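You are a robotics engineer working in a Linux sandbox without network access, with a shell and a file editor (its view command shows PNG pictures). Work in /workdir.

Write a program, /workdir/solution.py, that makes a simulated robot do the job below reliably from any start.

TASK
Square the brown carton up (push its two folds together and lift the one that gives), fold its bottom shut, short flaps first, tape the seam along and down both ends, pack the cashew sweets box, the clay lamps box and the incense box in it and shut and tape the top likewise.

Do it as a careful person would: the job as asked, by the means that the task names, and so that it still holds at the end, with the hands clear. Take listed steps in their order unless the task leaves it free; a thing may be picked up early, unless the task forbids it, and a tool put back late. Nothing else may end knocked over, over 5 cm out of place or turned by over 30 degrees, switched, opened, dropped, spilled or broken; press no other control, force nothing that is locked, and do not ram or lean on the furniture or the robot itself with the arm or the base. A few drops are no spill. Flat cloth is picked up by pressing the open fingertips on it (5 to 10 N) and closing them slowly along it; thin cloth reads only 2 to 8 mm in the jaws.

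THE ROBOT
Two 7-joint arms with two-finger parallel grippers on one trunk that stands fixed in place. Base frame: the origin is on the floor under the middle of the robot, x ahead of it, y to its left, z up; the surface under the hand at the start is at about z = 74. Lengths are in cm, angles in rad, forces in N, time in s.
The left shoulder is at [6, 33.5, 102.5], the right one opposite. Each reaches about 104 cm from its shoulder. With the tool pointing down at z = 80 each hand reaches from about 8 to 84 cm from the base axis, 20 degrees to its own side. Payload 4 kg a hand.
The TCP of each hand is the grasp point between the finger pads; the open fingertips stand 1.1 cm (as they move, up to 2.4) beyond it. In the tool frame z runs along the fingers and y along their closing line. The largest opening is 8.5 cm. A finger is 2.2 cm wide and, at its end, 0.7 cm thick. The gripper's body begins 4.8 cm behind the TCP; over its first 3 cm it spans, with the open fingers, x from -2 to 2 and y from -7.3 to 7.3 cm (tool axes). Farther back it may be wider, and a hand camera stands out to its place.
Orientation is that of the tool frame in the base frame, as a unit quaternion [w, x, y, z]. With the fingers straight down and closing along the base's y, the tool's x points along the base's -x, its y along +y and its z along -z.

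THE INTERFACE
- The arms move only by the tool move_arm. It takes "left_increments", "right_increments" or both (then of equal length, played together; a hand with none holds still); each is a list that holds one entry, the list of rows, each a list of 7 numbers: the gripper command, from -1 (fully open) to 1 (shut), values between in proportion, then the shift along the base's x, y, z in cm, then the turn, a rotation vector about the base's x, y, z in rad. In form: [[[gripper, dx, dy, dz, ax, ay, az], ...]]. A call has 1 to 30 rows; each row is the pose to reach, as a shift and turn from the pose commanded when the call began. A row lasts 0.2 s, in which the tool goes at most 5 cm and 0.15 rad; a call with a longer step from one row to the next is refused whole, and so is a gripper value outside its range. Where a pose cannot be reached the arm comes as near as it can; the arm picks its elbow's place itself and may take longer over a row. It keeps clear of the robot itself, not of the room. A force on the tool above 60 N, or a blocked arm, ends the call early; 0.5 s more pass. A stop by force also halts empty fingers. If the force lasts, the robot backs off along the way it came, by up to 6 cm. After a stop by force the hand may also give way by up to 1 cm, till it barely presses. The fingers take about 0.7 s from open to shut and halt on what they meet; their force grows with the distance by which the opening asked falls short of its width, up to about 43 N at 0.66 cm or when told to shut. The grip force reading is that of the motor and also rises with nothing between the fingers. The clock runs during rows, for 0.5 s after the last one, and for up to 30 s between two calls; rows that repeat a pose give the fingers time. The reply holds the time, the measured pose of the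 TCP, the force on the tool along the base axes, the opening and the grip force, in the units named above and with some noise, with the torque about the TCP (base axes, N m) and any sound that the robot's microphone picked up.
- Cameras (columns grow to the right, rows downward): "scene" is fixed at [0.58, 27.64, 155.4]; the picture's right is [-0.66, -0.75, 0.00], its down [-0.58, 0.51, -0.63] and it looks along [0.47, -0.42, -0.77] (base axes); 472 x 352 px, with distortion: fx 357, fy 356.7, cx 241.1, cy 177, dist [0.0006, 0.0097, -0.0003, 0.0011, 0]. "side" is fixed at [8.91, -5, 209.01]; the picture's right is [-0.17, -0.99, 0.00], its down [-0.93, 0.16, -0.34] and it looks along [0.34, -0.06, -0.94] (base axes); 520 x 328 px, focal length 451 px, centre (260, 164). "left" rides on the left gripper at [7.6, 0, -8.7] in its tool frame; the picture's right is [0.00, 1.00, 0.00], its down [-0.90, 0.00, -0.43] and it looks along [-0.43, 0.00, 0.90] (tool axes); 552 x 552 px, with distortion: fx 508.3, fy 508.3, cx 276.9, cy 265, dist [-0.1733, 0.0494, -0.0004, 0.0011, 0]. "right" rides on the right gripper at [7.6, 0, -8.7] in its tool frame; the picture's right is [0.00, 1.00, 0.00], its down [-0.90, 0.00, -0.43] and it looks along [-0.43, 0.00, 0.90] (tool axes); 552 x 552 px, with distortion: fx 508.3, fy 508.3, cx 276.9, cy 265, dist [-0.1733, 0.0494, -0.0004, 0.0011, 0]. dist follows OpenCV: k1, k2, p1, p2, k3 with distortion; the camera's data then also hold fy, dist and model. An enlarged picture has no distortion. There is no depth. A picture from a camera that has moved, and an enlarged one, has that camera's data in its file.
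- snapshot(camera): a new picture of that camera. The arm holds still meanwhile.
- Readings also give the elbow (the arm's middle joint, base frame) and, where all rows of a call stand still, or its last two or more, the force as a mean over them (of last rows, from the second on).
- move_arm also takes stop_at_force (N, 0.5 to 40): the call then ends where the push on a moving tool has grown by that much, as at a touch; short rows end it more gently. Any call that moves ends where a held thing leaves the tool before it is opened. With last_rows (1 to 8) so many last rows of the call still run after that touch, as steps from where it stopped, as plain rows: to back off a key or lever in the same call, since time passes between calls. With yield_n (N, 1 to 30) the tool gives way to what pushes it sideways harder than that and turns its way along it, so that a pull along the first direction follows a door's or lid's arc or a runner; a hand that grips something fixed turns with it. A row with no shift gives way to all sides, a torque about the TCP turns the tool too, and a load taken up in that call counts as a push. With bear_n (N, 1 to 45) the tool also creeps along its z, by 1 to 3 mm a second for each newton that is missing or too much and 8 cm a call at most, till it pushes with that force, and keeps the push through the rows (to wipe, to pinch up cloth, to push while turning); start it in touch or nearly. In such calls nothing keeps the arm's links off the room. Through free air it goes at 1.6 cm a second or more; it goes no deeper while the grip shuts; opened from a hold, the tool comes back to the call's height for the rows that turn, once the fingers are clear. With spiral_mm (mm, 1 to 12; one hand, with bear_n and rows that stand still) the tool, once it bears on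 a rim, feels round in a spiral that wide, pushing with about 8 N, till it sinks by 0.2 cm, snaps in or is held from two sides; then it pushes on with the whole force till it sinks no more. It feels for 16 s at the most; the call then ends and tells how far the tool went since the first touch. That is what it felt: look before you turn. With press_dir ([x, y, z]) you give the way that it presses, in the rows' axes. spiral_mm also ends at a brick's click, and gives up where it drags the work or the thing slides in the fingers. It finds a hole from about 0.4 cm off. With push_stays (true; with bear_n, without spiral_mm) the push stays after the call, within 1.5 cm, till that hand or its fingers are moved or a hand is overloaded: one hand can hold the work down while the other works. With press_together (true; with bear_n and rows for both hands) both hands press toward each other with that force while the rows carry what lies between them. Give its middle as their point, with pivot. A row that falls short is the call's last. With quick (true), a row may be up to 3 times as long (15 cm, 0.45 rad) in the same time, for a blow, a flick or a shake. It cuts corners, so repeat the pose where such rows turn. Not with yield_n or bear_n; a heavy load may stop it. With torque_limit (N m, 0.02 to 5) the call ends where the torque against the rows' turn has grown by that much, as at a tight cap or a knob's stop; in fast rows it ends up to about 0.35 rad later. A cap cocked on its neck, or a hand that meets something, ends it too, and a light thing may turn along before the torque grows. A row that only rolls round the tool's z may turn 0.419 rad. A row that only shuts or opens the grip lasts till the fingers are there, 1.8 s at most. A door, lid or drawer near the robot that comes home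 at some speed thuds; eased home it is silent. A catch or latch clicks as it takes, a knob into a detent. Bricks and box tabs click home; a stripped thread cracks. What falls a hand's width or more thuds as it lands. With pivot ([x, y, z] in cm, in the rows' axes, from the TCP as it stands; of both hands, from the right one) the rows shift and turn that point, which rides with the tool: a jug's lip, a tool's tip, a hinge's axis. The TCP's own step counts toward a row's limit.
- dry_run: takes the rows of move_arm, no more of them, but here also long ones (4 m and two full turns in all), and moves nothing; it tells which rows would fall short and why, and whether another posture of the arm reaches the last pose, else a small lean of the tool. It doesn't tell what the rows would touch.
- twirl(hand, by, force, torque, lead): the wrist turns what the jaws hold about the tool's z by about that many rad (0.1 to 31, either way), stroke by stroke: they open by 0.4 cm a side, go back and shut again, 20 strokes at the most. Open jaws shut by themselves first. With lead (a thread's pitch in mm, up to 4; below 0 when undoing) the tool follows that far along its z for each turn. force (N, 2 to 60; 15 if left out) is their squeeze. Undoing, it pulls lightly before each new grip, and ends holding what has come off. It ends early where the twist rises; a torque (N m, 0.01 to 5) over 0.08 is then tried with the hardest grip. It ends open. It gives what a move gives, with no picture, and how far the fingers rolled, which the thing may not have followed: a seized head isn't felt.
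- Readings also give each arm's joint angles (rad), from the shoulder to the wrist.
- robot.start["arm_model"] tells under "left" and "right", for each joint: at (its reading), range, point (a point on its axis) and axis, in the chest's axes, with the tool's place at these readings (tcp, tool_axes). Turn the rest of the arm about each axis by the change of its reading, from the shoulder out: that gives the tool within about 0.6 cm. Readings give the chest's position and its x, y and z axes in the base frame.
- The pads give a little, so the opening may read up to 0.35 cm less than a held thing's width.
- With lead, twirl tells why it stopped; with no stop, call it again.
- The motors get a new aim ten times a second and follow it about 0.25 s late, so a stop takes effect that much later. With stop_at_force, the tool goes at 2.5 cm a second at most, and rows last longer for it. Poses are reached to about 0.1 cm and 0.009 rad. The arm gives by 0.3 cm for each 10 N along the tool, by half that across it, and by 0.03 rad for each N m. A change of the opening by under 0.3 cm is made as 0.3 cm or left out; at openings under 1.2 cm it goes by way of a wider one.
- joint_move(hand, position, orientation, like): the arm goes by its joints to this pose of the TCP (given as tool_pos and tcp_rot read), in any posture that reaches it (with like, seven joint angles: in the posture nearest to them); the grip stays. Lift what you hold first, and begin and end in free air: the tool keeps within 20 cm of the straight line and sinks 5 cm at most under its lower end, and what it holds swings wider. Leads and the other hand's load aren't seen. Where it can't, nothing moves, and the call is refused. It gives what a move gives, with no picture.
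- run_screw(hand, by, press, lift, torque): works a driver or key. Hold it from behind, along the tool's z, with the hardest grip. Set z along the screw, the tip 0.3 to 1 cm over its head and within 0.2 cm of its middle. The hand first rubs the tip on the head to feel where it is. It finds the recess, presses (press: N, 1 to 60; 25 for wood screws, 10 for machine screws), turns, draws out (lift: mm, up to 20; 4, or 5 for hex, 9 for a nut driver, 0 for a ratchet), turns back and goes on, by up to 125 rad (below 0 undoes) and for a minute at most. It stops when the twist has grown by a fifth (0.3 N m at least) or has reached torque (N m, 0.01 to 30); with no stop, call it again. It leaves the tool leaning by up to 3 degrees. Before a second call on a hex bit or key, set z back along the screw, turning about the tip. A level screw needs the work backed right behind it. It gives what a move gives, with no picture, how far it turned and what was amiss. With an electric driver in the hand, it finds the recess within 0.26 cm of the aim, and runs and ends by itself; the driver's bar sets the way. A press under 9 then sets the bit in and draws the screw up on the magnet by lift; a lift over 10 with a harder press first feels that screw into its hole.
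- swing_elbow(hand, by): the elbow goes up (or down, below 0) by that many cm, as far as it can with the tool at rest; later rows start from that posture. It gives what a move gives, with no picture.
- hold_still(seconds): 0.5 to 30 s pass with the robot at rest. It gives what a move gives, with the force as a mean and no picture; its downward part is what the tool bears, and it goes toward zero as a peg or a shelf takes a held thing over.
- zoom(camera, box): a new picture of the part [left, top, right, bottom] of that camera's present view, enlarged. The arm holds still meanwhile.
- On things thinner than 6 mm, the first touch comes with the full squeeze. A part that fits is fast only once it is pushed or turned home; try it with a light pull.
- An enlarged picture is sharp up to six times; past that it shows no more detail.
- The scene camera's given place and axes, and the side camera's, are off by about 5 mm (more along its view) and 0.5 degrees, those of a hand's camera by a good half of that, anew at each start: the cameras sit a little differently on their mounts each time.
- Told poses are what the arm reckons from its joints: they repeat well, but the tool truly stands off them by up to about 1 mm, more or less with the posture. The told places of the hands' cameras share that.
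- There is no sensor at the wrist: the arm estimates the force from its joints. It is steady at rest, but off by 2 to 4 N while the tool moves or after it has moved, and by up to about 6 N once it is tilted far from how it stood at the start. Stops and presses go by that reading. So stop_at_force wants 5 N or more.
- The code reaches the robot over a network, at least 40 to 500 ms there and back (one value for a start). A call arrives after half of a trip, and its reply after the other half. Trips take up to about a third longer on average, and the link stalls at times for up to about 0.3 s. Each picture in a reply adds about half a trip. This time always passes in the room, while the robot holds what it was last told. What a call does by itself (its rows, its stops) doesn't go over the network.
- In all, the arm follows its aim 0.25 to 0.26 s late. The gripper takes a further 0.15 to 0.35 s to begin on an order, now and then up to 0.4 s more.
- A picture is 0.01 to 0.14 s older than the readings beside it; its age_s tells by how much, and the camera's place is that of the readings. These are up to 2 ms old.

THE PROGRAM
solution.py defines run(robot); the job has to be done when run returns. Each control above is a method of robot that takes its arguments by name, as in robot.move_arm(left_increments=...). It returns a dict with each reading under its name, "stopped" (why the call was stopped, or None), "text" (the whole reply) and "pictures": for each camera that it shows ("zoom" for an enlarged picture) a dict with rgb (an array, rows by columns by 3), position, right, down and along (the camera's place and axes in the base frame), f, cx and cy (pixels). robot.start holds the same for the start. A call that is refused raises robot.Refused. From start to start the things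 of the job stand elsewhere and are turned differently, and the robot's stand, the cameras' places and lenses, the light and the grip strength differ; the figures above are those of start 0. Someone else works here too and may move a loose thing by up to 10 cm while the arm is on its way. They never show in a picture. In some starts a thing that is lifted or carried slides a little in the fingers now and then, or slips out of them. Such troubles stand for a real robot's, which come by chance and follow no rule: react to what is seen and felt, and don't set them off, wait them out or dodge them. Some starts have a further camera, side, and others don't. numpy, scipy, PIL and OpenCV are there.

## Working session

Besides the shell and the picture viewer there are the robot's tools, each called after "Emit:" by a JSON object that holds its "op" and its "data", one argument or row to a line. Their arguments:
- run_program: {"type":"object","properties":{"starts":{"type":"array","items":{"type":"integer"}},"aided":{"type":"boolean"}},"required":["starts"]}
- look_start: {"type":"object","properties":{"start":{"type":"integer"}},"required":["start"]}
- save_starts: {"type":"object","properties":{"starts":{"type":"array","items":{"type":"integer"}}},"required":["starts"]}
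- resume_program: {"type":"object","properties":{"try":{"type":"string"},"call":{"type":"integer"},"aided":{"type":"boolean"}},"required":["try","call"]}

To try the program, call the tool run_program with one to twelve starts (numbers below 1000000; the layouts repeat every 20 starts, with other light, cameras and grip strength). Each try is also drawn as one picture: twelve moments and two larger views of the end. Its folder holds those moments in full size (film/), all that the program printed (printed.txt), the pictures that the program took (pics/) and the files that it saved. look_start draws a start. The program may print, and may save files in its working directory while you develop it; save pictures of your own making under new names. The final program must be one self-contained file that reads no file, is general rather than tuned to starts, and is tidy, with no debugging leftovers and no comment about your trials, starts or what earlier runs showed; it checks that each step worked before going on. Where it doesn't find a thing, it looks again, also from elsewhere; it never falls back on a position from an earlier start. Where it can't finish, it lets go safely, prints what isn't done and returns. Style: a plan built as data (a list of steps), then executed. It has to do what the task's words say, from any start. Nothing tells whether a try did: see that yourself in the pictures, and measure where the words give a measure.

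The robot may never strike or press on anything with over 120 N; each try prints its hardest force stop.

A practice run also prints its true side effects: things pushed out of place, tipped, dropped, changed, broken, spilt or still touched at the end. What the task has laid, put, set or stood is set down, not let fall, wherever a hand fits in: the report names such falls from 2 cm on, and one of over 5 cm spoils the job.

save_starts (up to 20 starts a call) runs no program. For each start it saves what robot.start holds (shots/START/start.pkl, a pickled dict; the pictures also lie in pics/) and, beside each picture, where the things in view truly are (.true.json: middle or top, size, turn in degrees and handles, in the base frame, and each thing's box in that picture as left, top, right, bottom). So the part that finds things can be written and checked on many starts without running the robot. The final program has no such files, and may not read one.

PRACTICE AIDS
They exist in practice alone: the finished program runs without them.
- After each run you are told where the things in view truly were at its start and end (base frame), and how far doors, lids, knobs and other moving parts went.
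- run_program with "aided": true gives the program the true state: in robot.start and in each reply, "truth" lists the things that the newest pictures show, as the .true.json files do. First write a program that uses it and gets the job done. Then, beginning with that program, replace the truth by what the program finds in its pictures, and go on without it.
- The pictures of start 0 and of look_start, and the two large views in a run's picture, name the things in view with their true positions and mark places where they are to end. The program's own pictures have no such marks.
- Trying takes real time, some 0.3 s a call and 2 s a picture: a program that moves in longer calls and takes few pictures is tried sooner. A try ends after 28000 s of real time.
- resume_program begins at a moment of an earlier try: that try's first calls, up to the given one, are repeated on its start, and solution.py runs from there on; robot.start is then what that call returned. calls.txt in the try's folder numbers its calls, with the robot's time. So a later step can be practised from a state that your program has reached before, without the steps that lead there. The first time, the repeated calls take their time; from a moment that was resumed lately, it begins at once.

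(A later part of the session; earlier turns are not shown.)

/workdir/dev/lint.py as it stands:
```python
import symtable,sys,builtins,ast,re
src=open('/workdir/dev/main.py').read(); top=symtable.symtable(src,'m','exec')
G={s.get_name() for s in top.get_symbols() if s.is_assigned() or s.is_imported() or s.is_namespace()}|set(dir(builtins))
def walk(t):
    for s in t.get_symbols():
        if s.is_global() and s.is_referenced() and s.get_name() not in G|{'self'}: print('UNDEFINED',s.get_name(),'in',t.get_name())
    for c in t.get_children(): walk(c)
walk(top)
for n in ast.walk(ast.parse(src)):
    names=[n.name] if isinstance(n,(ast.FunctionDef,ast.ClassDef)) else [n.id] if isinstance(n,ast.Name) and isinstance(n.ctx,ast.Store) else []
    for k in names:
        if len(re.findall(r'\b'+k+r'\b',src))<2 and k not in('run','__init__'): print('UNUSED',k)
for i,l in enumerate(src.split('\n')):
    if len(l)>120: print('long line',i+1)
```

```bash
cd /workdir && cat dev/src/d_job.py; cat dev/wrap.py; cat dev/p_peek.py; cat dev/go.sh; ls runs/077_start124/film
```

```text
# ---------------------------------------------------------------- what is known of the work

NEAREST = 18.0    # the table is not used any nearer to the trunk
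PLACE_SPREAD = (5, 5, 20)
UNFOLDED, TENTED, CLOSED = (0, 0, 0, 0), (88, 88, 50, 50), (90, 90, 90, 90)
FLAP_SPREADS = {UNFOLDED: (15, 3, 3, 3, 3), TENTED: (2, 20, 20, 12, 12), CLOSED: (2, 1, 1, 1, 1)}
BOX_SPOTS = [Place(52, 16), Place(42, 8), Place(60, 6), Place(52, 26), Place(48, -8)]
GUN_SPOTS = [Place(48, -55), Place(58, -62), Place(40, -62), Place(52, -42)]
CARTON_SPOTS = [Place(48, -20), Place(54, -12), Place(42, -12), Place(50, -28)]


def overlook(place, side, apart=20):
    return looking(vec(56, place.y + side * apart, TABLE + 53), place.origin + 14 * Z)


def above(place, height):
    return looking(place.origin + height * Z, place.origin, place.axes[:, 0])


@dataclass(frozen=True)
class Box:
    place: Place
    size: tuple

    def footprint(self, margin=0.0):
        length, width, _ = self.size
        return self.place.world(box_block((length + 2 * margin, width + 2 * margin, 0)))[[0, 2, 6, 4]]

    def corners(self, margin=0.0):
        return self.footprint(margin)[:, :2]

    def nears(self, other, margin):
        return cv2.intersectConvexConvex(np.float32(self.corners(margin)), np.float32(other.corners()))[0] > 0


class Job:
    """The robot, and what it has seen of the table and the things on it."""

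    def __init__(self, robot):
        self.robot, self.arms, self.cameras = robot, Arms(robot), {}
        self.near_edge = self.left_edge = self.site = self.tape_site = None
        self.carton = self.posture = self.flaps = self.skew = self.folds = None
        self.gun = self.gun_home = self.tape_ends = None
        self.boxes, self.packed, self.holds, self.tape_efforts = {}, {}, {}, Counter()
        self.settled = set()    # the boxes that are not to be taken from the carton again

    def view(self, hand):
        picture = self.robot.snapshot(camera=hand)["pictures"][hand]
        if hand not in self.cameras:
            grey = table_colour(picture)
            self.cameras[hand] = grey, mount_error(View(picture, grey, np.zeros(3)), self.arms.pose(hand))
        return View(picture, *self.cameras[hand])

    def views_from(self, **aims):
        self.arms.travel(**aims)
        return [self.view(hand) for hand in aims]

    def carton_views(self):
        """Views of the carton by the free hands: where it was last, then from other spots."""
        hands = [hand for hand in SIDES if not self.arms.holding[hand]]
        for spot in filter(None, [self.carton] + CARTON_SPOTS):
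            yield self.views_from(**{hand: overlook(spot, SIDES[hand]) for hand in hands})

    def see_flat_carton(self):
        for views in self.carton_views():
            guesses = [(x, y, turn + 90) for x, y, turn in views[0].blobs("carton", 1, 300, 1)]
            values, match = best_fit(views, "carton", standing([FLAT_CARTON]), guesses, PLACE_SPREAD)
            if match > 0.62:
                ways_round = [Place(*values[:2], wrapped(values[2] + half)) for half in (0, 180)]
                self.carton = min(ways_round, key=lambda place: slit_brightness(views, place))
                return
        raise Trouble("the flat carton is not to be seen")

    def find_carton(self, views, states):
        """Look for the squared carton in these views, in one of these states of its posture and flaps."""
        fits = {}
        for posture, flaps in states:
            spots = [(self.carton.x, self.carton.y)]
            spots += [blob[:2] for blob in views[0].blobs("carton", 1.3 * posture.waist, 200, 1)]
            guesses = [(*spot, self.carton.turn, 0, *flaps) for spot in spots]
            fits[posture, flaps] = best_fit(views, "carton", posture.shape, guesses, PLACE_SPREAD + FLAP_SPREADS[flaps])
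        state = max(fits, key=lambda state: fits[state][1])
        values, match = fits[state]
        if match > 0.6:
            self.carton, self.skew, self.folds = Place(*values[:3]), values[3], values[4:]
            self.posture, self.flaps = state
        return match > 0.6

    def see_carton(self, *states):
        """Find the squared carton in its last state or one of these; gives the views that show it."""
        for views in self.carton_views():
            if self.find_carton(views, {*states, (self.posture, self.flaps)} - {(None, None)}):
                return views
        raise Trouble("the carton does not rest as it should")

    def find_box(self, name, views):
        """Look for a box on the table in these views, lying flat or on its long side."""
        length, width, height = BOXES[name]
        guesses = list(views[0].blobs(name, height / 2, 12, 1.5))
        guesses += [astuple(self.boxes[name].place)] if name in self.boxes else []
        fits = [(size, *best_fit(views, name, standing([box_block(size)]), guesses, PLACE_SPREAD))
                for size in ((length, width, height), (length, height, width))]
        size, values, match = max(fits, key=lambda found: found[2] + 0.15 * (found[0][1] == width))
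        if match > 0.55:
            self.boxes[name] = Box(Place(*values[:2], wrapped(values[2] + 20, 180) - 20), size)
        return match > 0.55

    def see_boxes(self, names):
        missing, known = set(names), [box.place for box in self.boxes.values()]
        for spot in sorted(BOX_SPOTS, key=lambda spot: any(abs(spot.y - place.y) > 24 for place in known)):
            views = self.views_from(left=above(spot, 62))
            missing = {name for name in missing if not self.find_box(name, views)}
            if not missing:
                return
        raise Trouble(f"not to be seen: {', '.join(sorted(missing))}")

    def find_gun(self, views):
        guesses = [(x, y, turn + half) for x, y, turn in views[0].blobs("tape gun", 5, 25, 4) for half in (0, 180)]
        fits = {(0, 0): best_fit(views, "tape gun", standing([GUN_HUB, GUN_HANDLE]), guesses, PLACE_SPREAD)}
        if fits[0, 0][1] < 0.8:
            fits.update({fall: fit_fallen_gun(views, *fall) for fall in GUN_FALLS})
        last = astuple(self.gun)[3:] if self.gun else None
        rest = max(fits, key=lambda rest: fits[rest][1] + 0.08 * (rest == last))
        values, match = fits[rest]
        if match > 0.6:
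            self.gun = GunPlace(*values[:2], wrapped(values[2]), *rest)
        return match > 0.6

    def gun_views(self):
        """Views of the table's right part, each followed by a closer one of what is red in it."""
        for spot in GUN_SPOTS:
            views = self.views_from(right=above(spot, 56))
            yield views
            for blob in list(views[0].blobs("tape gun", 3, 10, 4))[:1]:
                yield self.views_from(right=looking(Place(*blob).origin + vec(0, 15, 48), Place(*blob).origin))

    def see_gun(self):
        for views in self.gun_views():
            if self.find_gun(views):
                return views[0]
        raise Trouble("the tape gun is not to be seen")


def fit_fallen_gun(views, roll, pitch):
    """Fit those coloured parts of the gun that its side plate leaves bare; each of them has to show."""
    def shape(values):
        return [GunPlace(*values, roll, pitch).world(part) for part in parts]

    view, colour = views[0], "tape gun and roll"
    parts = GUN_UNDERSIDE if roll == 180 else [GUN_HANDLE, GUN_ROLL, GUN_TAPE, GUN_NOSE]
    handle = GunPlace(0, 0, 0, roll, pitch).world(parts[0].mean(0))
    fits = [(None, 0.0)]
    for (x, y, turn), half in product(view.blobs("tape gun", handle[2] - TABLE, 15, 0), (0, 180)):
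        guess = (*Place(x, y, turn + half).world(-handle)[:2], turn + half)
        values, match = fit(views, colour, shape, guess, PLACE_SPREAD)
        shares = [sample(view.masks[colour], view.pixels((part + part.mean(0)) / 2)).mean() for part in shape(values)]
        if min(shares) > 0.4:
            fits.append((values, match))
    return max(fits, key=lambda result: result[1])


def slit_brightness(views, place):
    """How bright the flat carton is where the slits between its upper flaps should be."""
    grid = block(np.r_[-12:-6:0.5, 6:12:0.5], FOLD - END_WALL + np.arange(-1, 1.1, 0.1), [1.0]).reshape(24, -1, 3)
    return sum(sample(view.rgb[..., 0], view.pixels(place.world(grid))).min(1).mean() for view in views)


def survey(job):
    """Find the things and the table's edges, and choose where to work."""
    arms, ways = job.arms, {}
    for (hand, side), first in zip(SIDES.items(), (above(BOX_SPOTS[0], 62), above(GUN_SPOTS[0], 56))):
        chain = arms.chains[hand]
        unwound = chain.posture(chain.zero * (1, 1, 1, 1, 1, 1, 0.5))[2]
        ways[hand] = [Aim(vec(45, side * 30, TABLE + 40), unwound, OPEN), first]
    arms.move(**ways)
    job.see_boxes(BOXES)
    leftmost = max(box.corners()[:, 1].max() for box in job.boxes.values())
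    view, = job.views_from(left=above(max(BOX_SPOTS, key=lambda spot: spot.y), 62))
    job.left_edge = leftmost + first_edge(view, vec(view.eye[0] + 8, leftmost, TABLE), Y, 30, 0.06)
    view = job.see_gun()
    job.near_edge = max(NEAREST, job.gun.x - first_edge(view, vec(job.gun.x, view.eye[1], TABLE), -X, 40, 0.3))
    job.see_flat_carton()
    job.site = Place(np.clip(45, job.near_edge + 13, job.near_edge + 20), max(-10, job.gun.y + 43))
    job.tape_site = Place(np.clip(47, job.near_edge + 11, job.near_edge + 25), max(-18, job.gun.y + 28), -55)




# ================================================================ development wrapper
import pickle, glob, traceback, sys
np.set_printoptions(precision=2, suppress=True, linewidth=250)
_log = None
def LOG(*a):
    global _log
    _log = _log or open('log.txt', 'w')
    print(*a, file=_log, flush=True)

def _ab(n): return ''.join(w[0] for w in n.replace('brown carton ', '').split())
def _v(a): return '(' + ','.join(f'{x:.1f}' for x in a) + ')'
def _i(a): return '(' + ','.join(f'{x:.0f}' for x in a) + ')'

class Proxy:
    def __init__(s, robot, n):
        s.robot, s.n, s.start, s.Refused, s.truth, s.seen = robot, n, robot.start, robot.Refused, {}, []
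        s.job = None; s.rel = {}; s.note(robot.start); s.clock = 0; s.film = False
    def note(s, r):
        s.seen = [t['name'] for t in r.get('truth', [])]
        for t in r.get('truth', []):
            n = t['name']; old = s.truth.get(n); s.truth[n] = t
            if s.job and (n in BOXES or 'gun' in n) and 'left_tool_pos' in r:
                h = [h for h in SIDES if s.job.arms.holding[h] and s.job.arms.holding[h] in n]
                if h:
                    R = Rotation.from_quat(np.roll(r[h[0] + '_tcp_rot'], -1)).as_matrix()
                    rel = (np.array(t['centre']) - r[h[0] + '_tool_pos']) @ R
                    if n not in s.rel or np.linalg.norm(rel - s.rel[n]) > 0.35: LOG('   HELD', _ab(n), _v(rel), t.get('tilt')); s.rel[n] = rel
                else:
                    if n not in s.rel and old and np.linalg.norm(np.subtract(t['centre'], old['centre'])) > 0.5: LOG('   MOVED', _ab(n), _v(old['centre']), _v(t['centre']), t['yaw'], t.get('tilt'))
                    s.rel.pop(n, None)
    def state(s):
        T = s.truth
        out = ' '.join(f"{_ab(n)}={T[n]['now']:g}" for n in sorted(s.seen) if 'now' in T[n] and abs(T[n]['now']) > 1 and 'back wall' not in n and 'right wall' not in n)
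        if 'brown carton' in s.seen:
            c = T['brown carton']; out += f" C{_v(c['centre'])}{c['yaw']:g},{c['tilt']:g}"
        return out
    def __getattr__(s, name):
        def call(**kw):
            f = sys._getframe(1); who = []
            while f:
                if f.f_code.co_name not in ('_play', 'move', 'move_both', 'shift', 'grip', 'call', 'touch', '<listcomp>', '<lambda>'):
                    who.append(f'{f.f_code.co_name}:{f.f_lineno}')
                f = f.f_back
            who = who[0].replace('_rows_with_elbow_up', 'elbow')
            try:
                r = getattr(s.robot, name)(**kw)
            except s.Refused as e:
                LOG('   REFUSED', name, who, e); raise
            s.n += 1; s.note(r)
            if 'left_tool_pos' in r:
                s.clock = r['clock']
                hs = [h for h in SIDES if h + '_increments' in kw or kw.get('hand') == h or np.linalg.norm(r[h + '_contact_force']) > 6]
                line = ' '.join(f"{h[0].upper()}{_v(r[h+'_tool_pos'])}F{_i(r[h+'_contact_force'])}w{r[h+'_width']:.1f}" for h in hs)
                warn = f" e{_i(r[kw['hand']+'_elbow'])}" if name == 'swing_elbow' else ''
                for h in SIDES:
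                    q = r[h + '_joint angles']
                    if abs(q[5]) > 1.97 or abs(q[6]) > 2.9 or q[3] < 0.35 or q[3] > 2.45 or abs(r[h+'_elbow'][1]) > 52: warn += f" ?{h[0]}q{_v(q)}e{_i(r[h+'_elbow'])}"
                std = ('stops so far', 'hardest press', 'clock', 'left_', 'right_', 'chest', 'left joints allow', 'right joints allow')
                ex = [l.replace('the force on the tool changed by as much as was asked', 'TOUCH').split('; the commanded')[0] for l in r['text'].split('\n') if l and not l.startswith(std) and not (name == 'swing_elbow' and 'out of reach' in l)]
                LOG(f"{s.n} {r['clock']:.0f}s {who} {line} | {s.state()}{warn}", *(['!', *ex] if ex else []))
                if s.film and name == 'move_arm': s.shot()
            elif who.split(':')[0] != 'shot':
                LOG(f"{s.n} pic {kw.get('camera')}")
            return r
        return call
    def shot(s):
        s.snapshot(camera='scene')

def _watch(name, report):
    plain = getattr(Job, name)
    def watched(job, *a, **k):
        r = plain(job, *a, **k)
        try: LOG('   seen', name, report(job, job.robot.truth, r, *a))
        except KeyError: pass
        return r
    setattr(Job, name, watched)

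def _p(p): return f'({p.x:.1f},{p.y:.1f},{p.turn:.1f})'
def _err(p, t, per=360): return '' if t is None else f" err({p.x-t['centre'][0]:.2f},{p.y-t['centre'][1]:.2f},{wrapped(p.turn-t['yaw'],per):.1f})"
def _flat(T):
    c = T.get('brown carton')
    return c and {'centre': Place(*c['centre'][:2], c['yaw']).world([8.5, 0, 0]), 'yaw': c['yaw'] + 90}
_watch('see_flat_carton', lambda j, T, r: _p(j.carton) + _err(j.carton, _flat(T)))
_shg, _shb = see_held_gun, see_held_box
def see_held_gun(j):
    r = _shg(j); LOG('   seen held gun', r, _v(j.holds['right'].at), f"{lean_of(j.holds['right']):.1f}"); return r
def see_held_box(j, p, l):
    h = j.holds['left']; _shb(j, p, l)
    LOG('   seen held box', len(p), j.holds['left'] is not h, _v(j.holds['left'].at - h.at), f"{lean_of(j.holds['left']):.1f}")
_watch('find_carton', lambda j, T, r, *a: f'{r} {_p(j.carton)} skew {j.skew:.1f} folds {_i(j.folds)}')
_watch('find_box', lambda j, T, r, n, *a: f'{n} {r} ' + (_p(j.boxes[n].place) + str(j.boxes[n].size) + _err(j.boxes[n].place, T.get(n), 180) if r else ''))
_watch('find_gun', lambda j, T, r, *a: f'{r} ' + (_p(j.gun) + f'{j.gun.roll},{j.gun.pitch}' + _err(j.gun, T.get('red tape gun')) if r else ''))
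_best_fit = best_fit
_fits = []
def best_fit(views, name, shape, guesses, spread):
    values, match = _best_fit(views, name, shape, guesses, spread)
    LOG('      fit', name, None if values is None else _v(values), f'{match:.2f}')
    if values is not None and (name in ('carton', 'tape gun') or len(values) == 4) or match < 0.55:
        ims = []
        for v in views:
            im = (v.rgb * 120).clip(0, 255).astype(np.uint8).copy()
            im[cv2.morphologyEx(v.masks[name], cv2.MORPH_GRADIENT, np.ones((2, 2))) > 0] = (255, 0, 255)
            if values is not None:
                parts = shape(values)
                for p in v.outline(parts)[0] @ v.pixels(np.vstack(parts)): cv2.circle(im, tuple(p.round().astype(int)), 1, (0, 255, 0), -1)
            ims.append(im)
        cv2.imwrite(f'fit_{_fits[0].n:03d}_{_ab(name)}{100*match:.0f}.jpg', np.hstack(ims)[..., ::-1])
    return values, match

_ffg = fit_fallen_gun
def fit_fallen_gun(*a):
    r = _ffg(*a); LOG('      fit fallen', a[1:], r[0], f'{r[1]:.2f}'); return r
_tc = tape_contrast
def tape_contrast(*a):
    r = _tc(*a); LOG('   seen tape', r); return r
_moves = []
_plain_play = Arms._play
def _play(self, rows, **o):
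    q0 = {h: self.joints(h) for h in rows[0]}
    n = _plain_play(self, rows, **o)
    for h in rows[0]:
        d = self.pose(h).at - self.aims[h].at
        if not o and np.linalg.norm(d) > 0.45 + np.linalg.norm(self.force(h)) / 12: LOG('   OFF', h, _v(d))
    if not o:
        _moves.extend((h, q0[h], [(r[h].at, r[h].axes) for r in rows], self.joints(h)) for h in q0)
        pickle.dump(_moves, open('moves.pkl', 'wb'))
    return n
Arms._play = _play

def run(robot):
    first, state, n = 0, None, 0
    if RESUME:
        first, state, n = pickle.load(open(glob.glob(f'/workdir/runs/{RESUME[0]}*/state_{RESUME[1]:03d}.pkl')[0], 'rb'))
    robot = Proxy(robot, n); _fits.append(robot)
    if 'arm_model' not in robot.start:
        first0 = pickle.load(open('/workdir/shots/0/start.pkl', 'rb'))
        robot.start = {**robot.hold_still(seconds=0.5), 'arm_model': first0['arm_model']}
    job = robot.job = Job(robot)
    kinds = {c.__name__: c for c in (Aim, Place, Posture, Box, GunPlace)}
    def pack_(o):
        if type(o) in kinds.values(): return ('@', type(o).__name__, {k: pack_(v) for k, v in o.__dict__.items()})
        return {k: pack_(v) for k, v in o.items()} if isinstance(o, dict) else o
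    def unpack_(o):
        if isinstance(o, tuple) and len(o) == 3 and isinstance(o[0], str) and o[0] == '@': return kinds[o[1]](**unpack_(o[2]))
        return {k: unpack_(v) for k, v in o.items()} if isinstance(o, dict) else o
    if state:
        job.__dict__.update(unpack_(state[0])); job.arms.__dict__.update(unpack_(state[1]))
        if 'packed' not in state[0]:
            for k, name in zip((14, 16, 17), BOXES):
                if first > k: job.packed[name] = job.boxes.pop(name)
    if HOOK: HOOK(job)
    number, setbacks = first - 1, Counter()
    while True:
        number += 1
        if number > min(LAST, len(PLAN) - 1): break
        step = PLAN[number]
        LOG(f'== {number} {step.name}')
        robot.film = number in FILM
        try:
            ok = carry_out(job, step)
        except Exception:
            print(traceback.format_exc()[-900:]); ok = False
        if not ok and step.back and setbacks[number] < MOST_SETBACKS and not TRIES:
            print(f'SETBACK at step {number}'); setbacks[number] += 1; number -= step.back + 1; continue
        if not ok:
            robot.shot()
            print(f'FAILED step {number} {step.name} at call {robot.n}, {robot.clock} s'); return
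        pickle.dump((number + 1, (pack_({k: v for k, v in job.__dict__.items() if k not in ('robot', 'arms', 'tape_efforts')}),
                                  pack_({k: v for k, v in job.arms.__dict__.items() if k not in ('robot', 'reading', 'chains')})), robot.n),
                    open(f'state_{robot.n:03d}.pkl', 'wb'))
        if 13 < number < 18: LOG('   packed', *[_ab(n) + _v(job.carton.local(b.place.origin)[:2]) + _err(b.place, robot.truth.get(n), 180) for n, b in job.packed.items()])
        LOG(f'   done {number} at call {robot.n}')
    print(f'done to step {min(LAST, len(PLAN) - 1)}, call {robot.n}, {robot.clock} s')

RESUME, LAST, FILM, HOOK, TRIES = None, 99, (), None, None
import numpy as np
def run(robot):
    r = robot.start
    print('\n'.join(l for l in r['text'].split('\n') if not l.startswith('chest')))
    r = robot.hold_still(seconds=0.5)
    print('still', r['right_tool_pos'], r['right_contact_force'], r['right_moment'], r['left_contact_force'])
    r = robot.snapshot(camera='scene')
    for t in r.get('truth', []):
        if t['name'] in ('red tape gun', 'brown carton', 'brown carton inside'): print({k: v for k, v in t.items() if 'box' not in k})
    robot.zoom(camera='scene', box=[130, 0, 340, 160])
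    robot.snapshot(camera='side')
    robot.snapshot(camera='left')
    robot.snapshot(camera='right')
#!/bin/bash
# usage: go.sh "python settings" [extra files]
cd /workdir; cat dev/src/[a-h]_*.py > dev/main.py
S="$1"; shift
{ cat dev/main.py dev/wrap.py "$@"; echo "$S"; echo "if TRIES: PLAN = [replace(s, tries=TRIES) for s in PLAN]"; } > solution.py; python3 -m py_compile solution.py
python3 dev/lint.py
00_0s.png
01_17s.png
02_33s.png
03_50s.png
04_60s.png
05_80s.png
06_91s.png
07_111s.png
08_123s.png
09_145s.png
10_163s.png
11_188s.png
```

```bash
cd /workdir && cat dev/src/a_base.py
```

```text
"""Square a flat carton up, shut and tape its bottom, pack three boxes, shut and tape its top.

Lengths are in cm, angles in degrees and forces in N. A thing's own frame has its origin on the
table under its middle; the carton's has x across its seam and y along it, toward the left hand.
"""
import re
from collections import Counter
from copy import copy
from dataclasses import astuple, dataclass, replace
from functools import partial
from itertools import product
from typing import Callable

import cv2
import numpy as np
from scipy.optimize import least_squares
from scipy.spatial.transform import Rotation

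X, Y, Z = np.eye(3)
TABLE = 74.0
SIDES = {"left": 1, "right": -1}
OPEN, SHUT = 8.5, 0.0


class Trouble(Exception):
    """A step did not go as it should."""


# ---------------------------------------------------------------- geometry

def vec(*values):
    return np.array(values, float)


def unit(vector):
    return np.asarray(vector, float) / np.linalg.norm(vector)


def rot(axis, angle):
    return Rotation.from_rotvec(np.radians(angle) * axis).as_matrix()


def angle_of(cosine):
    return np.degrees(np.arccos(np.clip(cosine, -1, 1)))


def turn_between(start, end):
    return Rotation.from_matrix(end @ start.T).as_rotvec()


def wrapped(angle, period=360):
    return (angle + period / 2) % period - period / 2


def sweep(start, end, step=5.0):
    """Evenly spaced values after start, up to and with end."""
    return np.linspace(start, end, max(1, int(np.ceil(abs(end - start) / step))) + 1)[1:]


DOWN = np.column_stack([X, -Y, -Z])


def outward(side, lean):
    """A hand leaning out to its own side, with its camera on the outside."""
    return rot(X, -side * lean) @ rot(Z, side * 90) @ DOWN


def finger_length(opening):
    return np.interp(opening, [0, 2, 4, 6, 7.5, OPEN], [2.4, 2.4, 2.22, 1.87, 1.46, 1.1])


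@dataclass(frozen=True)
class Aim:
    """A pose of a hand's TCP, with the opening of its fingers."""
    at: np.ndarray
    axes: np.ndarray
    opening: float

    @property
    def tip(self):
        return self.at + finger_length(self.opening) * self.axes[:, 2]

    def shifted(self, by):
        return replace(self, at=self.at + by)

    def raised(self, height):
        """The same aim, at least so high above the table."""
        return self.shifted(max(0, TABLE + height - self.at[2]) * Z)

    def opened(self, opening):
        return replace(self, opening=opening)

    def slid(self, x, y, z, pitch, turn=0.0):
        return Aim(self.at + (x, y, z), rot(Z, turn) @ rot(Y, pitch) @ self.axes, self.opening)

    def carried(self, points, hold):
        """Where points of a held thing are, given the hand's pose in the thing's frame."""
        return self.at + (points - hold.at) @ hold.axes @ self.axes.T


@dataclass(frozen=True)
class Place:
    """Where a thing stands on the table and how it is turned."""
    x: float
    y: float
    turn: float = 0.0

    @property
    def origin(self):
        return vec(self.x, self.y, TABLE)

    @property
    def axes(self):
        return rot(Z, self.turn)

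    def world(self, points):
        return self.origin + np.asarray(points, float) @ self.axes.T

    def local(self, points):
        return (points - self.origin) @ self.axes

    def aim(self, tip, axes, opening=SHUT):
        """The aim that has the fingertips at a point of this frame."""
        return Aim(self.world(tip - finger_length(opening) * axes[:, 2]), self.axes @ axes, opening)

    def holding(self, hold):
        """The aim that has a thing at this place, given the hand's pose in the thing's frame."""
        return Aim(self.world(hold.at), self.axes @ hold.axes, hold.opening)

    def distance(self, other):
        return np.hypot(self.x - other.x, self.y - other.y)

    def way_to(self, other):
        start, end = vec(self.x, self.y, self.turn), vec(other.x, other.y, other.turn)
        share = 5.0 / max(5.0, abs(other.turn - self.turn))
        return [Place(*(start + part * (end - start))) for part in sweep(0, 1, share)]


# ---------------------------------------------------------------- the things

CARD = 0.35
END, FLANK = 12.2, 8.68                # from the carton's middle to its short and its long walls
SHORT_HINGE, LONG_HINGE = 4.7, 5.05    # from the middle of the walls to the flaps' hinges
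FLAP = 8.5
FOLD = 20.5                            # from the middle of the flat carton to its folds
END_WALL = 17.0

BOXES = {"cashew sweets box": (13.0, 5.6, 3.4),
         "clay lamps box": (13.5, 5.2, 3.8),
         "incense box": (15.0, 4.2, 2.4)}
FRAME_SHARE = 0.14                     # of a top's width, taken by its printed frame

# Hue, half its range and least saturation, once the table is made grey.
COLOURS = {"carton": (36.5, 9, 0.25),
           "tape gun": (4, 9, 0.3),
           "tape roll": (24, 11, 0.44),
           "cashew sweets box": (339, 15, 0.13),
           "clay lamps box": (220, 22, 0.2),
           "incense box": (122, 38, 0.17)}

# The tape gun's frame: x from the handle to the roller, y toward the blade, z along the roll.
GUN_ROLLER, ROLLER_RADIUS = vec(14.15, -5.05, 2.9), 1.2
GUN_GRIP = vec(-5.0, -1.7, 3.2)


def block(xs, ys, zs):
    return np.array(list(product(xs, ys, zs)), float)


def disc(x, y, z, radius):
    angles = np.radians(np.arange(0, 360, 12))
    return vec(x, y, z) + radius * np.column_stack([np.cos(angles), np.sin(angles), 0 * angles])


def box_block(size):
    length, width, height = size
    return block((-length / 2, length / 2), (-width / 2, width / 2), (0, height))


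GUN_HUB = disc(3.6, 0.85, 5.45, 3.55)
GUN_ROLL = np.vstack([disc(3.6, 0.85, z, 5.4) for z in (0.5, 5.3)])
GUN_HANDLE = block((-15.2, -1.9), (-2.8, -0.6), (1.6, 4.8))
GUN_NOSE = np.vstack([disc(*GUN_ROLLER[:2], z, ROLLER_RADIUS) for z in (0.4, 5.4)])
GUN_TAPE = np.array([(x, y, z) for x, y in ((8.4, 3.35), (13.1, -5.6)) for z in (0.5, 5.3)])
GUN_BODY = np.vstack([GUN_ROLL, GUN_HANDLE, GUN_HUB, GUN_NOSE, disc(3.6, -1.0, 0, 3.2)])
GUN_UNDERSIDE = [block((-15.2, -5.0), (-2.8, -0.6), (1.6, 4.8)), GUN_ROLL[GUN_ROLL[:, 1] > 2.3]]
GUN_FALLS = ((180, 0), (90, -7), (270, -21), (270, 48))    # the rolls and pitches at which a fallen gun rests
FLAT_CARTON = block((-13.5, 13.5), (0.15 - FOLD, FOLD - 0.15), (0.3, 1.0))


@dataclass(frozen=True)
class GunPlace(Place):
    """Where the tape gun rests, hub up or else rolled about its handle and pitched."""
    roll: float = 0.0
    pitch: float = 0.0

    @property
    def origin(self):
        return vec(self.x, self.y, TABLE - (GUN_BODY @ self.axes[2]).min())

    @property
    def axes(self):
        return rot(Z, self.turn) @ rot(Y, self.pitch) @ rot(X, self.roll)


@dataclass(frozen=True)
class Posture:
    """How the squared carton rests; its flaps that count are those up, or those ahead when it lies."""
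    tilt: float
    depth: float    # from the middle of the walls to the other end

    @property
    def waist(self):
        return FLANK + CARD / 2 if self.tilt else self.depth

    @property
    def top(self):
        return self.waist + LONG_HINGE + CARD / 2

    def shape(self, values):
        """Convex parts for x, y, turn, skew and the folds of the left, right, far and near flap."""
        skew, outer = np.radians(values[3]), CARD / 2
        flank, end = FLANK + outer, END + outer
        parts = [block((-flank, flank), (-end, end), (-self.depth, SHORT_HINGE + outer))]
        for out, fold in zip((Y, -Y, X, -X), values[4:]):
            half = (END if out[0] else FLANK) - 0.45
            flap = block((-half, half), (0, FLAP), (-outer, outer))
            parts.append(hinge(out) + flap @ [np.cross(Z, out), *flap_axes(out, fold)])
        pose = np.array([[np.cos(skew), -np.sin(skew), 0], Y, Z]) @ rot(Y, self.tilt).T
        return [Place(*values[:3]).world(part @ pose + self.waist * Z) for part in parts]


TUBE = Posture(90, LONG_HINGE + FLAP)
BOTTOM_UP = Posture(0, LONG_HINGE + FLAP)
ON_ITS_SIDE = Posture(90, LONG_HINGE + CARD / 2)
UPRIGHT = Posture(0, LONG_HINGE + CARD / 2)


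def hinge(out):
    """The middle of the hinge on the wall that faces out, from the middle of the walls."""
    return FLANK * out + LONG_HINGE * Z if out[0] else END * out + SHORT_HINGE * Z


def flap_axes(out, fold):
    """The direction from a flap's hinge to its edge, and the way its outer face looks."""
    sin, cos = np.sin(np.radians(fold)), np.cos(np.radians(fold))
    return cos * Z - sin * out, cos * out + sin * Z


def standing(parts):
    """The shape of a rigid thing, as a function of its x, y and turn."""
    return lambda values: [Place(*values).world(part) for part in parts]
```

```bash
cd /workdir && cp dev/main.py dev/final_v2.py && cp dev/p_peek.py solution.py && grep -n "def back_off" -A32 dev/src/*.py
```

```text
dev/src/e_boxes.py:195:def back_off(job):
dev/src/e_boxes.py-196-    """Draw both hands up, clear of the work, and put a held box down."""
dev/src/e_boxes.py-197-    arms = job.arms
dev/src/e_boxes.py-198-    arms.move(STEADY, **{hand: [aim.raised(CLEAR_HEIGHT)] for hand, aim in arms.aims.items()})
dev/src/e_boxes.py-199-    if arms.holding["left"]:
dev/src/e_boxes.py-200-        put_box(job)
dev/src/e_boxes.py-201-
dev/src/e_boxes.py-202-
dev/src/e_boxes.py-203-def park_right_hand(job):
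dev/src/e_boxes.py-204-    job.arms.travel(right=overlook(job.site, -1, 34))
dev/src/e_boxes.py-205-
dev/src/e_boxes.py-206-
dev/src/e_boxes.py-207-def clearing_move(job, names):
dev/src/e_boxes.py-208-    """A box and its new place: one of these boxes, or else another whose move makes room for one of them."""
dev/src/e_boxes.py-209-    for name in sorted(names, key=lambda name: (hand_room(job, name), job.boxes[name].place.y), reverse=True):
dev/src/e_boxes.py-210-        for place in free_places(job, name):
dev/src/e_boxes.py-211-            return name, place
dev/src/e_boxes.py-212-    trial = copy(job)
dev/src/e_boxes.py-213-    for other, box in job.boxes.items():
dev/src/e_boxes.py-214-        for place in list(free_places(job, other))[::-3]:
dev/src/e_boxes.py-215-            trial.boxes = {**job.boxes, other: replace(box, place=place)}
dev/src/e_boxes.py-216-            if free_place(trial, names[0]):
dev/src/e_boxes.py-217-                return other, place
dev/src/e_boxes.py-218-    raise Trouble(f"there is no free place for the {names[0]}")
dev/src/e_boxes.py-219-
dev/src/e_boxes.py-220-
dev/src/e_boxes.py-221-def clear_site(job):
dev/src/e_boxes.py-222-    """Move the boxes that are in the way, or hard to get at, to free places on the left."""
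dev/src/e_boxes.py-223-    park_right_hand(job)
dev/src/e_boxes.py-224-    for _ in BOXES:
dev/src/e_boxes.py-225-        names = [name for name, box in job.boxes.items() if not is_handy(job, name, box)]
dev/src/e_boxes.py-226-        if names:
dev/src/e_boxes.py-227-            name, place = clearing_move(job, names)
```

Emit:
{"op": "resume_program", "data": {
  "try": "077_start124",
  "call": 61,
  "aided": true
}}

```text
start 124: the program ran to its end; ended at 108 s after 6 calls; force stops 0; side effects: gift carton back is still touched; gift carton left is still touched; picture: runs/078_start124/film.png
truly, at the start (base frame, cm): brown carton middle [46.4, -15.9, 74.2], turned -7.0 degrees; cashew sweets box middle [39.9, 23.5, 75.7], turned -108.0 degrees; brown carton inside top [45.8, -20.3, 82.8], turned -7.0 degrees; clay lamps box middle [51.5, 13.5, 75.9], turned 64.0 degrees; incense box middle [71.3, 14.9, 75.2], turned -1.0 degrees; brown carton left bottom flap middle [41.8, -24.4, 74.9], turned to 0.0 degrees (shut 90.0, open 0.0); brown carton front bottom flap middle [45.2, -25.2, 74.2], turned to 0.0 degrees (shut 90.0, open 0.0); brown carton left wall middle [42.9, -15.5, 74.9], turned to 2.0 degrees (shut 90.0, open 0.0); brown carton back bottom flap middle [62.1, -27.3, 75.2], turned to 0.0 degrees (shut 90.0, open 0.0); brown carton back wall middle [63.2, -18.0, 75.2], turned to 178.0 degrees (shut 90.0, open 0.0); brown carton right bottom flap middle [65.6, -27.3, 74.5], turned to -0.0 degrees (shut 90.0, open 0.0); brown carton left top flap middle [44.0, -6.5, 74.9], turned to 0.0 degrees (shut 90.0, open 0.0); brown carton front top flap middle [47.5, -6.6, 74.2], turned to 0.0 degrees (shut 90.0, open 0.0);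 brown carton back top flap middle [64.4, -8.6, 75.2], turned to 0.0 degrees (shut 90.0, open 0.0); red tape gun middle [53.9, -55.6, 76.9], turned 10.0 degrees; carton leaflet middle [86.8, -31.1, 87.3], turned -91.0 degrees
truly, at the end (base frame, cm): brown carton middle [46.3, -8.3, 74.2], turned -90.0 degrees; cashew sweets box middle [42.0, 26.5, 75.7], turned -90.0 degrees; brown carton inside top [41.8, -8.3, 82.9], turned -90.0 degrees; clay lamps box middle [52.5, 25.0, 75.9], turned -90.0 degrees; incense box middle [71.3, 14.9, 75.2], turned -1.0 degrees; brown carton left wall middle [46.3, -2.7, 80.0], turned to 40.1 degrees (shut 90.0, open 0.0); brown carton right wall middle [46.3, -26.9, 79.7], turned to 40.1 degrees (shut 90.0, open 0.0); brown carton left bottom flap middle [37.3, -2.7, 80.0], turned to -0.0 degrees (shut 90.0, open 0.0); brown carton left top flap middle [55.3, -2.7, 80.0], turned to 0.2 degrees (shut 90.0, open 0.0); brown carton back wall middle [46.3, -21.3, 85.5], turned to 139.9 degrees (shut 90.0, open 0.0); brown carton right top flap middle [55.3, -26.9, 79.7], turned to -0.0 degrees (shut 90.0, open 0.0); brown carton right bottom flap middle [37.3, -26.9, 79.7], turned to -0.0 degrees (shut 90.0, open 0.0); brown carton front bottom flap middle [36.9, -8.3, 74.2], turned to 0.0 degrees (shut 90.0, open 0.0); brown carton back top flap middle [55.7, -21.3, 85.5], turned to -0.0 degrees (shut 90.0, open 0.0); brown carton front top flap middle [55.7, -8.3, 74.2], turned to 0.0 degrees (shut 90.0, open 0.0); brown carton back bottom flap middle [36.9, -21.3, 85.5], turned to 0.4 degrees (shut 90.0, open 0.0)
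truly, parts that move: brown carton left bottom flap turns from 90 (shut) to 0 (open) degrees: 0 at the start, 0 to 0 on the way, -0 at the end; brown carton front bottom flap turns from 90 (shut) to 0 (open) degrees: 0 at the start, 0 to 0 on the way, 0 at the end; brown carton left wall turns from 90 (shut) to 0 (open) degrees: 2 at the start, 2 to 40.1 on the way, 40.1 at the end; brown carton back bottom flap turns from 90 (shut) to 0 (open) degrees: 0 at the start, 0 to 0.5 on the way, 0.4 at the end; brown carton back wall turns from 90 (shut) to 0 (open) degrees: 178 at the start, 139.9 to 178 on the way, 139.9 at the end; brown carton right bottom flap turns from 90 (shut) to 0 (open) degrees: -0 at the start, -0.1 to -0 on the way, -0 at the end; brown carton left top flap turns from 90 (shut) to 0 (open) degrees: 0 at the start, 0 to 0.3 on the way, 0.2 at the end; brown carton front top flap turns from 90 (shut) to 0 (open) degrees: 0 at the start, 0 to 0 on the way, 0 at the end
clock: 105.3
left_tool_pos: [46.16, 4.93, 76.53]
left_tcp_rot: [0.08, 0.997, 0.002, 0.002]
left_contact_force: [-0.6, 3.8, 2.0]
left_moment: [-0.22, -0.27, -0.05]
left_width: 0.0
left_grip_force: 17.4
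left_joint angles: [0.29, 0.792, -0.356, 1.789, 0.232, 0.518, -0.735]
left_elbow: [34.67, 25.11, 132.22]
right_tool_pos: [46.46, -34.73, 86.81]
right_tcp_rot: [-0.099, 0.995, 0.007, 0.002]
right_contact_force: [2.5, -0.6, -0.4]
right_moment: [-0.45, 0.35, 0.06]
right_width: 0.0
right_grip_force: 17.9
right_joint angles: [-0.775, 0.656, -0.873, 1.876, 0.389, 0.845, -0.236]
right_elbow: [23.59, -51.22, 136.09]
left joints allow a turn about the tool's z of: [4.538, -3.491]
right joints allow a turn about the tool's z of: [4.363, -4.014]
still [46.46, -34.73, 86.8] [2.6, -0.9, -0.4] [-0.43, 0.38, 0.05] [-0.3, 3.5, 1.6]
{'name': 'brown carton', 'centre': [46.3, -8.3, 74.2], 'size': [24.0, 10.1, 0.4], 'yaw': -90.0, 'tilt': 0, 'foot_top_z': [74.0, 74.4]}
{'name': 'brown carton inside', 'top': [41.8, -8.3, 82.9], 'size': [22.8, 15.8], 'yaw': -90.0}
```

```bash
cd /workdir && cp dev/main.py solution.py && cat dev/src/g_tape.py
```

```text
# ---------------------------------------------------------------- the tape

GUN_HOLD = Aim(GUN_GRIP, rot(Y, -45) @ DOWN, SHUT)    # the right hand in the gun's frame
HANDLE_WIDTH, HANDLE_HEIGHT = 2.2, 3.2
BEHIND_PLATE = GUN_GRIP - 1.2 * X   # where the fingers clear the side plate, whichever way up the gun is
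RIGHTING = {0: (0, 0), 90: (-55, -3), 180: (78, -8), 270: (62, 0)}    # by roll: roll on so far, let go at this pitch
GRIP_LEANS = (-10, 0, 12, -25, 25, -40, 40)    # of the wrist toward the nose of a fallen gun
HAND_POINTS = np.array([(0, 2.5, -4), (0, -2.5, -4), (0, 0, -12), (0, 0, -20), CAMERA_AT])
TAPE_DOWN = 4.7                         # how far down each end the roller goes
ROLLER_PRESSES = vec(1.3, 0.35, 0.9)    # how far it is aimed into the walls, the seam's start and its end
UP_TILT, DOWN_TILT = 10, 52             # of the handle, going up the first end and down the second
TAPE_CONTRAST = 0.22


def gun_look(place):
    return above(Place(*place.world(vec(3, -1, 0))[:2], np.clip(place.turn, -30, 20)), 38)


def rolling(job, roller, tilt, place=None):
    """The aim that has the gun's roller at a point of the carton's frame, its handle tilted ahead."""
    hold, axes = job.holds["right"], rot(X, tilt) @ np.column_stack([-Z, Y, X])
    return (place or job.carton).holding(Aim(roller + axes @ (hold.at - GUN_ROLLER), axes @ hold.axes, SHUT))


def gun_ready(job):
    site = job.tape_site
    return rolling(job, 5.5 * Z, 15, Place(site.x + 3, site.y - 31, -90))


def gun_beside(job):
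    return rolling(job, vec(14, 2, job.posture.top + 4), 30)


def gun_tipped(place, hold):
    """The aim, between lying and ready, that has the gun nose down just above a place."""
    return replace(place, pitch=30).holding(hold).shifted(4 * Z)


def see_held_gun(job):
    """Measure by its hub how the gun sits in the fingers; tells whether it is there."""
    pose, hold, views = job.arms.pose("right"), job.holds["right"], [job.view("right")]
    for spread in ((0.2, 0.3, 0.2, 6), (1.5, 0.3, 1.0, 12)):
        slide, match = best_fit(views, "tape gun", lambda slide: [pose.carried(GUN_HUB, hold.slid(*slide))],
                                [(0, 0, 0, pitch) for pitch in (0, -12, 12)], spread)
        if match > 0.7:
            job.holds["right"] = hold.slid(*slide * (1, 0, 1, 1))
            return True
    return False


def look_at_gun(job):
    for _ in range(4):
        expected = job.gun
        if not job.find_gun(job.views_from(right=gun_look(expected))):
            job.see_gun()
        if job.gun.distance(expected) < 2:
            return job.gun
    raise Trouble("the tape gun is not where it was seen")


def gun_is_handy(job):
    grip = job.gun.holding(GUN_HOLD)
    return not job.gun.roll and -30 < job.gun.turn < 22 and job.gun.y < job.tape_site.y - 26 \
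        and grip.at[0] > 32 and np.linalg.norm(to_wrist("right", grip)) > 24.3


def close_on_handle(job, grip, up):
    arms = job.arms
    arms.move(STEADY, right=[grip.shifted(5.5 * up)])
    if arms.touch(8.0, right=-5.5 * up) and arms.aims["right"].at[2] > grip.at[2] + 0.5:
        raise Trouble("the fingers met something above the tape gun's handle")
    arms.grip("right", SHUT)
    if abs(arms.pose("right").opening - (HANDLE_HEIGHT if job.gun.roll % 180 else HANDLE_WIDTH)) > 0.5:
        arms.grip("right", grip.opening)
        raise Trouble("the tape gun's handle is not between the fingers")
    arms.holding["right"] = "tape gun"


def righting_moves(job):
    """Holds on a fallen or strayed gun, each with a way to a free spot; first those that also turn and tip it."""
    gun, spot = job.gun, replace(job.gun, x=job.tape_site.x + 4, y=job.tape_site.y - 42)
    roll, pitch = RIGHTING[gun.roll]
    turn = wrapped((-15 if roll > 0 else 5) - gun.turn)
    moves = [(turn, roll, pitch)] if abs(turn) < 100 else []
    moves += [(share * turn, 0, gun.pitch) for share in (0.5, 0.25, 0)]
    for (turn, roll, pitch), lean, half in product(moves, GRIP_LEANS, (0, 180)):
        axes = rot(Z, gun.turn) @ rot(Y, min(gun.pitch, 35) + lean) @ rot(Z, half) @ DOWN
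        grip = Aim(gun.world(BEHIND_PLATE), axes, SHUT).raised(3)
        turning = [replace(spot, turn=gun.turn + share * turn, roll=gun.roll + share * roll / 3) for share in (0.5, 1)]
        yield (Aim(gun.local(grip.at), gun.axes.T @ axes, SHUT),
               [gun, replace(gun, y=spot.y), *turning, replace(turning[1], roll=gun.roll + roll, pitch=pitch)])


def hindrance(job, hold, places):
    """By how much a move overtaxes the arm, or has the hand too near the table, the gun or the carton."""
    way = [place.holding(hold) for place in places]
    points = np.array([aim.at + HAND_POINTS @ aim.axes.T for aim in way])
    from_carton = (abs(job.carton.local(points[0])) - (FLANK, END, job.posture.top + 4)).max(1).min()
    from_gun = np.linalg.norm(hold.at + hold.axes @ CAMERA_AT - GUN_BODY, axis=1).min()
    return max(0, 3.5 - from_gun, TABLE + 3.5 - points[..., 2].min(), (5 - from_carton) / 10,
               *(overreach("right", aim) for aim in way))


def set_gun_right(job):
    """Bring a fallen or strayed gun one move nearer to lying handy."""
    arms = job.arms
    hold, places = min(righting_moves(job), key=lambda move: hindrance(job, *move))
    grip = job.gun.holding(hold).opened(5.5)
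    heading = wrapped(np.degrees(np.arctan2(grip.axes[1, 0], grip.axes[0, 0])) + 33) - 33
    beside = grip.shifted(4 * unit((grip.at - job.carton.origin) * (1, 1, 0)) - 8 * grip.axes[:, 2])
    arms.move(right=[replace(beside.raised(27), axes=rot(Z, share * heading) @ DOWN) for share in (0.5, 1)] + [beside])
    close_on_handle(job, grip, -grip.axes[:, 2])
    job.holds["right"] = hold
    arms.move(STEADY, right=[place.holding(hold).shifted(2.5 * Z) for place in places])
    set_down(job, "right", 3.1, 4.6)
    job.gun, away = places[-2], arms.aims["right"].shifted(-6 * arms.aims["right"].axes[:, 2])
    arms.move(STEADY, right=[away, away.shifted(10 * Z)])


def lay_gun_handy(job):
    for _ in range(7):
        look_at_gun(job)
        if gun_is_handy(job):
            return
        set_gun_right(job)
    raise Trouble("the tape gun does not come to lie hub up")


def grasp_gun(job):
    arms = job.arms
    lay_gun_handy(job)
    grip, job.holds["right"] = job.gun.holding(GUN_HOLD).opened(5.5), GUN_HOLD
    job.gun_home = job.gun_home or job.gun
    arms.raise_elbow("right")
    arms.move(right=[grip.shifted(12 * Z)])
    close_on_handle(job, grip, Z)
    if not holds_gun(job):
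        set_down(job, "right", 0.1, grip.opening)
        raise Trouble("the tape gun does not sit well in the fingers")
    arms.shift(SLOW, right=2 * Z)
    arms.move(STEADY, right=[gun_tipped(job.gun, job.holds["right"])])


def sits_well(job):
    hold = job.holds["right"]
    return abs(lean_of(hold) - lean_of(GUN_HOLD)) < 9 and np.linalg.norm(hold.at - GUN_HOLD.at) < 1.5


def take_gun(job):
    """Get the gun ready; one that has been in hand already may have shifted the carton."""
    arms = job.arms
    if arms.holding["right"] and not (holds_gun(job) and is_ready_to_tape(job)):
        return_gun(job)
    if job.gun_home and not arms.holding["right"] and not is_ready_to_tape(job):
        lay_gun_handy(job)
        job.see_carton()
        swivel(job, to_tape=True)
    if not arms.holding["right"]:
        grasp_gun(job)
    arms.travel(right=gun_ready(job))


def holds_gun(job):
    return bool(job.arms.holding["right"]) and see_held_gun(job) and sits_well(job)


def gun_is_ready(job):
    return job.arms.is_at("right", gun_ready(job)) and holds_gun(job)


def return_gun(job):
    """Lay the gun where it was found; one that has slid in the fingers may hang low, and is lowered from higher up."""
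    arms = job.arms
    if not arms.holding["right"]:
        grasp_gun(job)
    hold, spare = (job.holds["right"], 0) if holds_gun(job) else (GUN_HOLD, 12)
    home = job.gun_home.holding(hold)
    arms.travel(right=gun_tipped(job.gun_home, hold).shifted(spare * Z))
    arms.raise_elbow("right")
    arms.move(STEADY, right=[home.shifted((3 + spare) * Z)])
    set_down(job, "right", 3.6 + spare, 5.5)
    job.gun = job.gun_home
    arms.move(right=[home.opened(5.5).shifted(12 * Z), gun_look(job.gun)])


def gun_is_back(job):
    if job.arms.holding["right"]:
        return False
    if not job.find_gun(job.views_from(right=gun_look(job.gun_home))):
        job.see_gun()
    if job.gun.distance(job.gun_home) < 3 and abs(wrapped(job.gun.turn - job.gun_home.turn)) < 15:
        job.gun_home = None
    return job.gun_home is None


def tape_seam(job):
    """With the left hand holding the flaps shut, roll tape up one end, along the seam and down the other.

    A further pass presses harder, or more softly if the gun pried the fingers open in this one.
    """
    arms = job.arms
    job.see_carton()
    wall_press, first_press, last_press = 1.25 ** job.tape_efforts[job.posture] * ROLLER_PRESSES
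    carton, top = job.carton, job.posture.top
    wall, over, low = END + CARD / 2 + ROLLER_RADIUS, top + ROLLER_RADIUS, top - TAPE_DOWN

    def roll(speed, tilt, *points):
        """Take the roller through points (y, z); gives where it then is."""
        tilts = np.broadcast_to(tilt, len(points))
        arms.move(speed, right=[rolling(job, vec(0, *point), tilt) for point, tilt in zip(points, tilts)])
        return carton.local(arms.pose("right").carried(GUN_ROLLER, job.holds["right"]))[1:]

    def astride(height, turn):
        return carton.aim(vec(0, -5, top + height), rot(Z, turn) @ rot(Y, -30) @ DOWN, OPEN)

    near_flap = carton.aim(vec(-6.3, 0, top + 0.3), rot(Z, -28) @ rot(Y, -46) @ DOWN, 6.5)
    arms.move(left=[astride(12, 65), astride(6.5, 65)])
    press_down(job, astride(0.1, 40), 26)

    arms.move(right=[gun_beside(job), rolling(job, vec(0, wall + 2.5, top + 3), 25),
                     rolling(job, vec(0, wall + 2.5, low), UP_TILT)])
    if not holds_gun(job):
        raise Trouble("the tape gun has turned in the fingers")
    first, _ = roll(SLOW, UP_TILT, (wall - 0.8, low))
    corner = [(first - wall_press, top + 0.4), (first - 1.7, over + 0.1), (first - 2.3, over + 0.1)]
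    _, level = roll(CREEP, UP_TILT, (first - wall_press, low), *corner, (first - 3, over - first_press))
    _, level = roll(CREEP, UP_TILT, (first - 3, level - first_press), (3.5, level - first_press))
    pried_open = arms.pose("right").opening > HANDLE_WIDTH + 0.15
    job.tape_efforts[job.posture] += -1 if pried_open else 1

    arms.shift(SLOW, left=2.5 * Z)
    arms.move(left=[carton.aim(vec(-5, -9, top + 4), rot(Y, -12) @ DOWN, 6.5),
                    near_flap.shifted(carton.axes @ vec(-2, -5, 4)), near_flap.shifted(2 * Z)])
    press_down(job, near_flap, 26)

    second = first - 2 * wall
    along = sweep(3.5, second + 1.2, 0.35)
    leaning = np.interp(-along, [-3.5, 10], [0, 1])
    heights = level - first_press - leaning * (last_press - first_press)
    roll(2 * CREEP, UP_TILT + leaning * (DOWN_TILT - UP_TILT), *zip(along, heights))
    corner = [(second - 0.6, level - last_press), (second - 0.6, top - 1.4)]
    second, _ = roll(CREEP, DOWN_TILT, *corner, (second + 1.0, top - 1.4))
    roll(CREEP, DOWN_TILT, (second + wall_press, top - 1.1), (second + wall_press, low))
    snaps = arms.sounds.count("snap")
    for tilt in sweep(DOWN_TILT - 4, 24, 4):
        if arms.sounds.count("snap") == snaps:
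            roll(SLOW, tilt, (second + 0.5, low + 0.4))
    roll(STEADY, 40, (second - 4, low + 1), (second - 4, top))
    arms.shift(SLOW, left=2.5 * Z)
    arms.move(left=[near_flap.shifted(12 * Z)], right=[gun_ready(job)])


def withdraw_gun(job):
    arms = job.arms
    try:
        if arms.holding["right"]:
            arms.move(STEADY, right=[arms.aims["right"].raised(job.posture.top + 24), gun_beside(job), gun_ready(job)])
    finally:
        back_off(job)


def tape_contrast(job, view, ys, zs):
    """How much the card's colour in the seam's plane differs from that to both sides, at each y and z."""
    def colour(xs):
        points = job.carton.world(block(xs, ys, zs)).reshape(len(xs), -1, 3)
        return np.log(np.median(sample(view.rgb, view.pixels(points)), axis=0) + 0.02)

    across = np.linspace(-1.2, 1.2, 13)
    return abs(colour(across) - (colour(across - 4.6) + colour(across + 4.6)) / 2).sum(1)


def seam_is_taped(job):
    job.flaps = TENTED
    contrast = tape_contrast(job, job.see_carton()[0], np.arange(-11, 12, 2), [job.posture.top])
    if min(job.folds[2:]) > 65 and contrast.min() > TAPE_CONTRAST:
        job.flaps = CLOSED
    return job.flaps == CLOSED


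def see_tape_ends(job):
    carton, top = job.carton, job.posture.top
    views = job.views_from(**{hand: looking(carton.world(vec(3, side * (END + 21), top + 22)),
                                            carton.world(vec(0, side * END, top))) for hand, side in SIDES.items()})
    job.tape_ends = [tape_contrast(job, view, [side * (END + CARD / 2)], top - vec(1.0, 2.6, 4.2))
                     for view, side in zip(views, SIDES.values())]


def ends_are_taped(job):
    return np.min(job.tape_ends) > TAPE_CONTRAST
```

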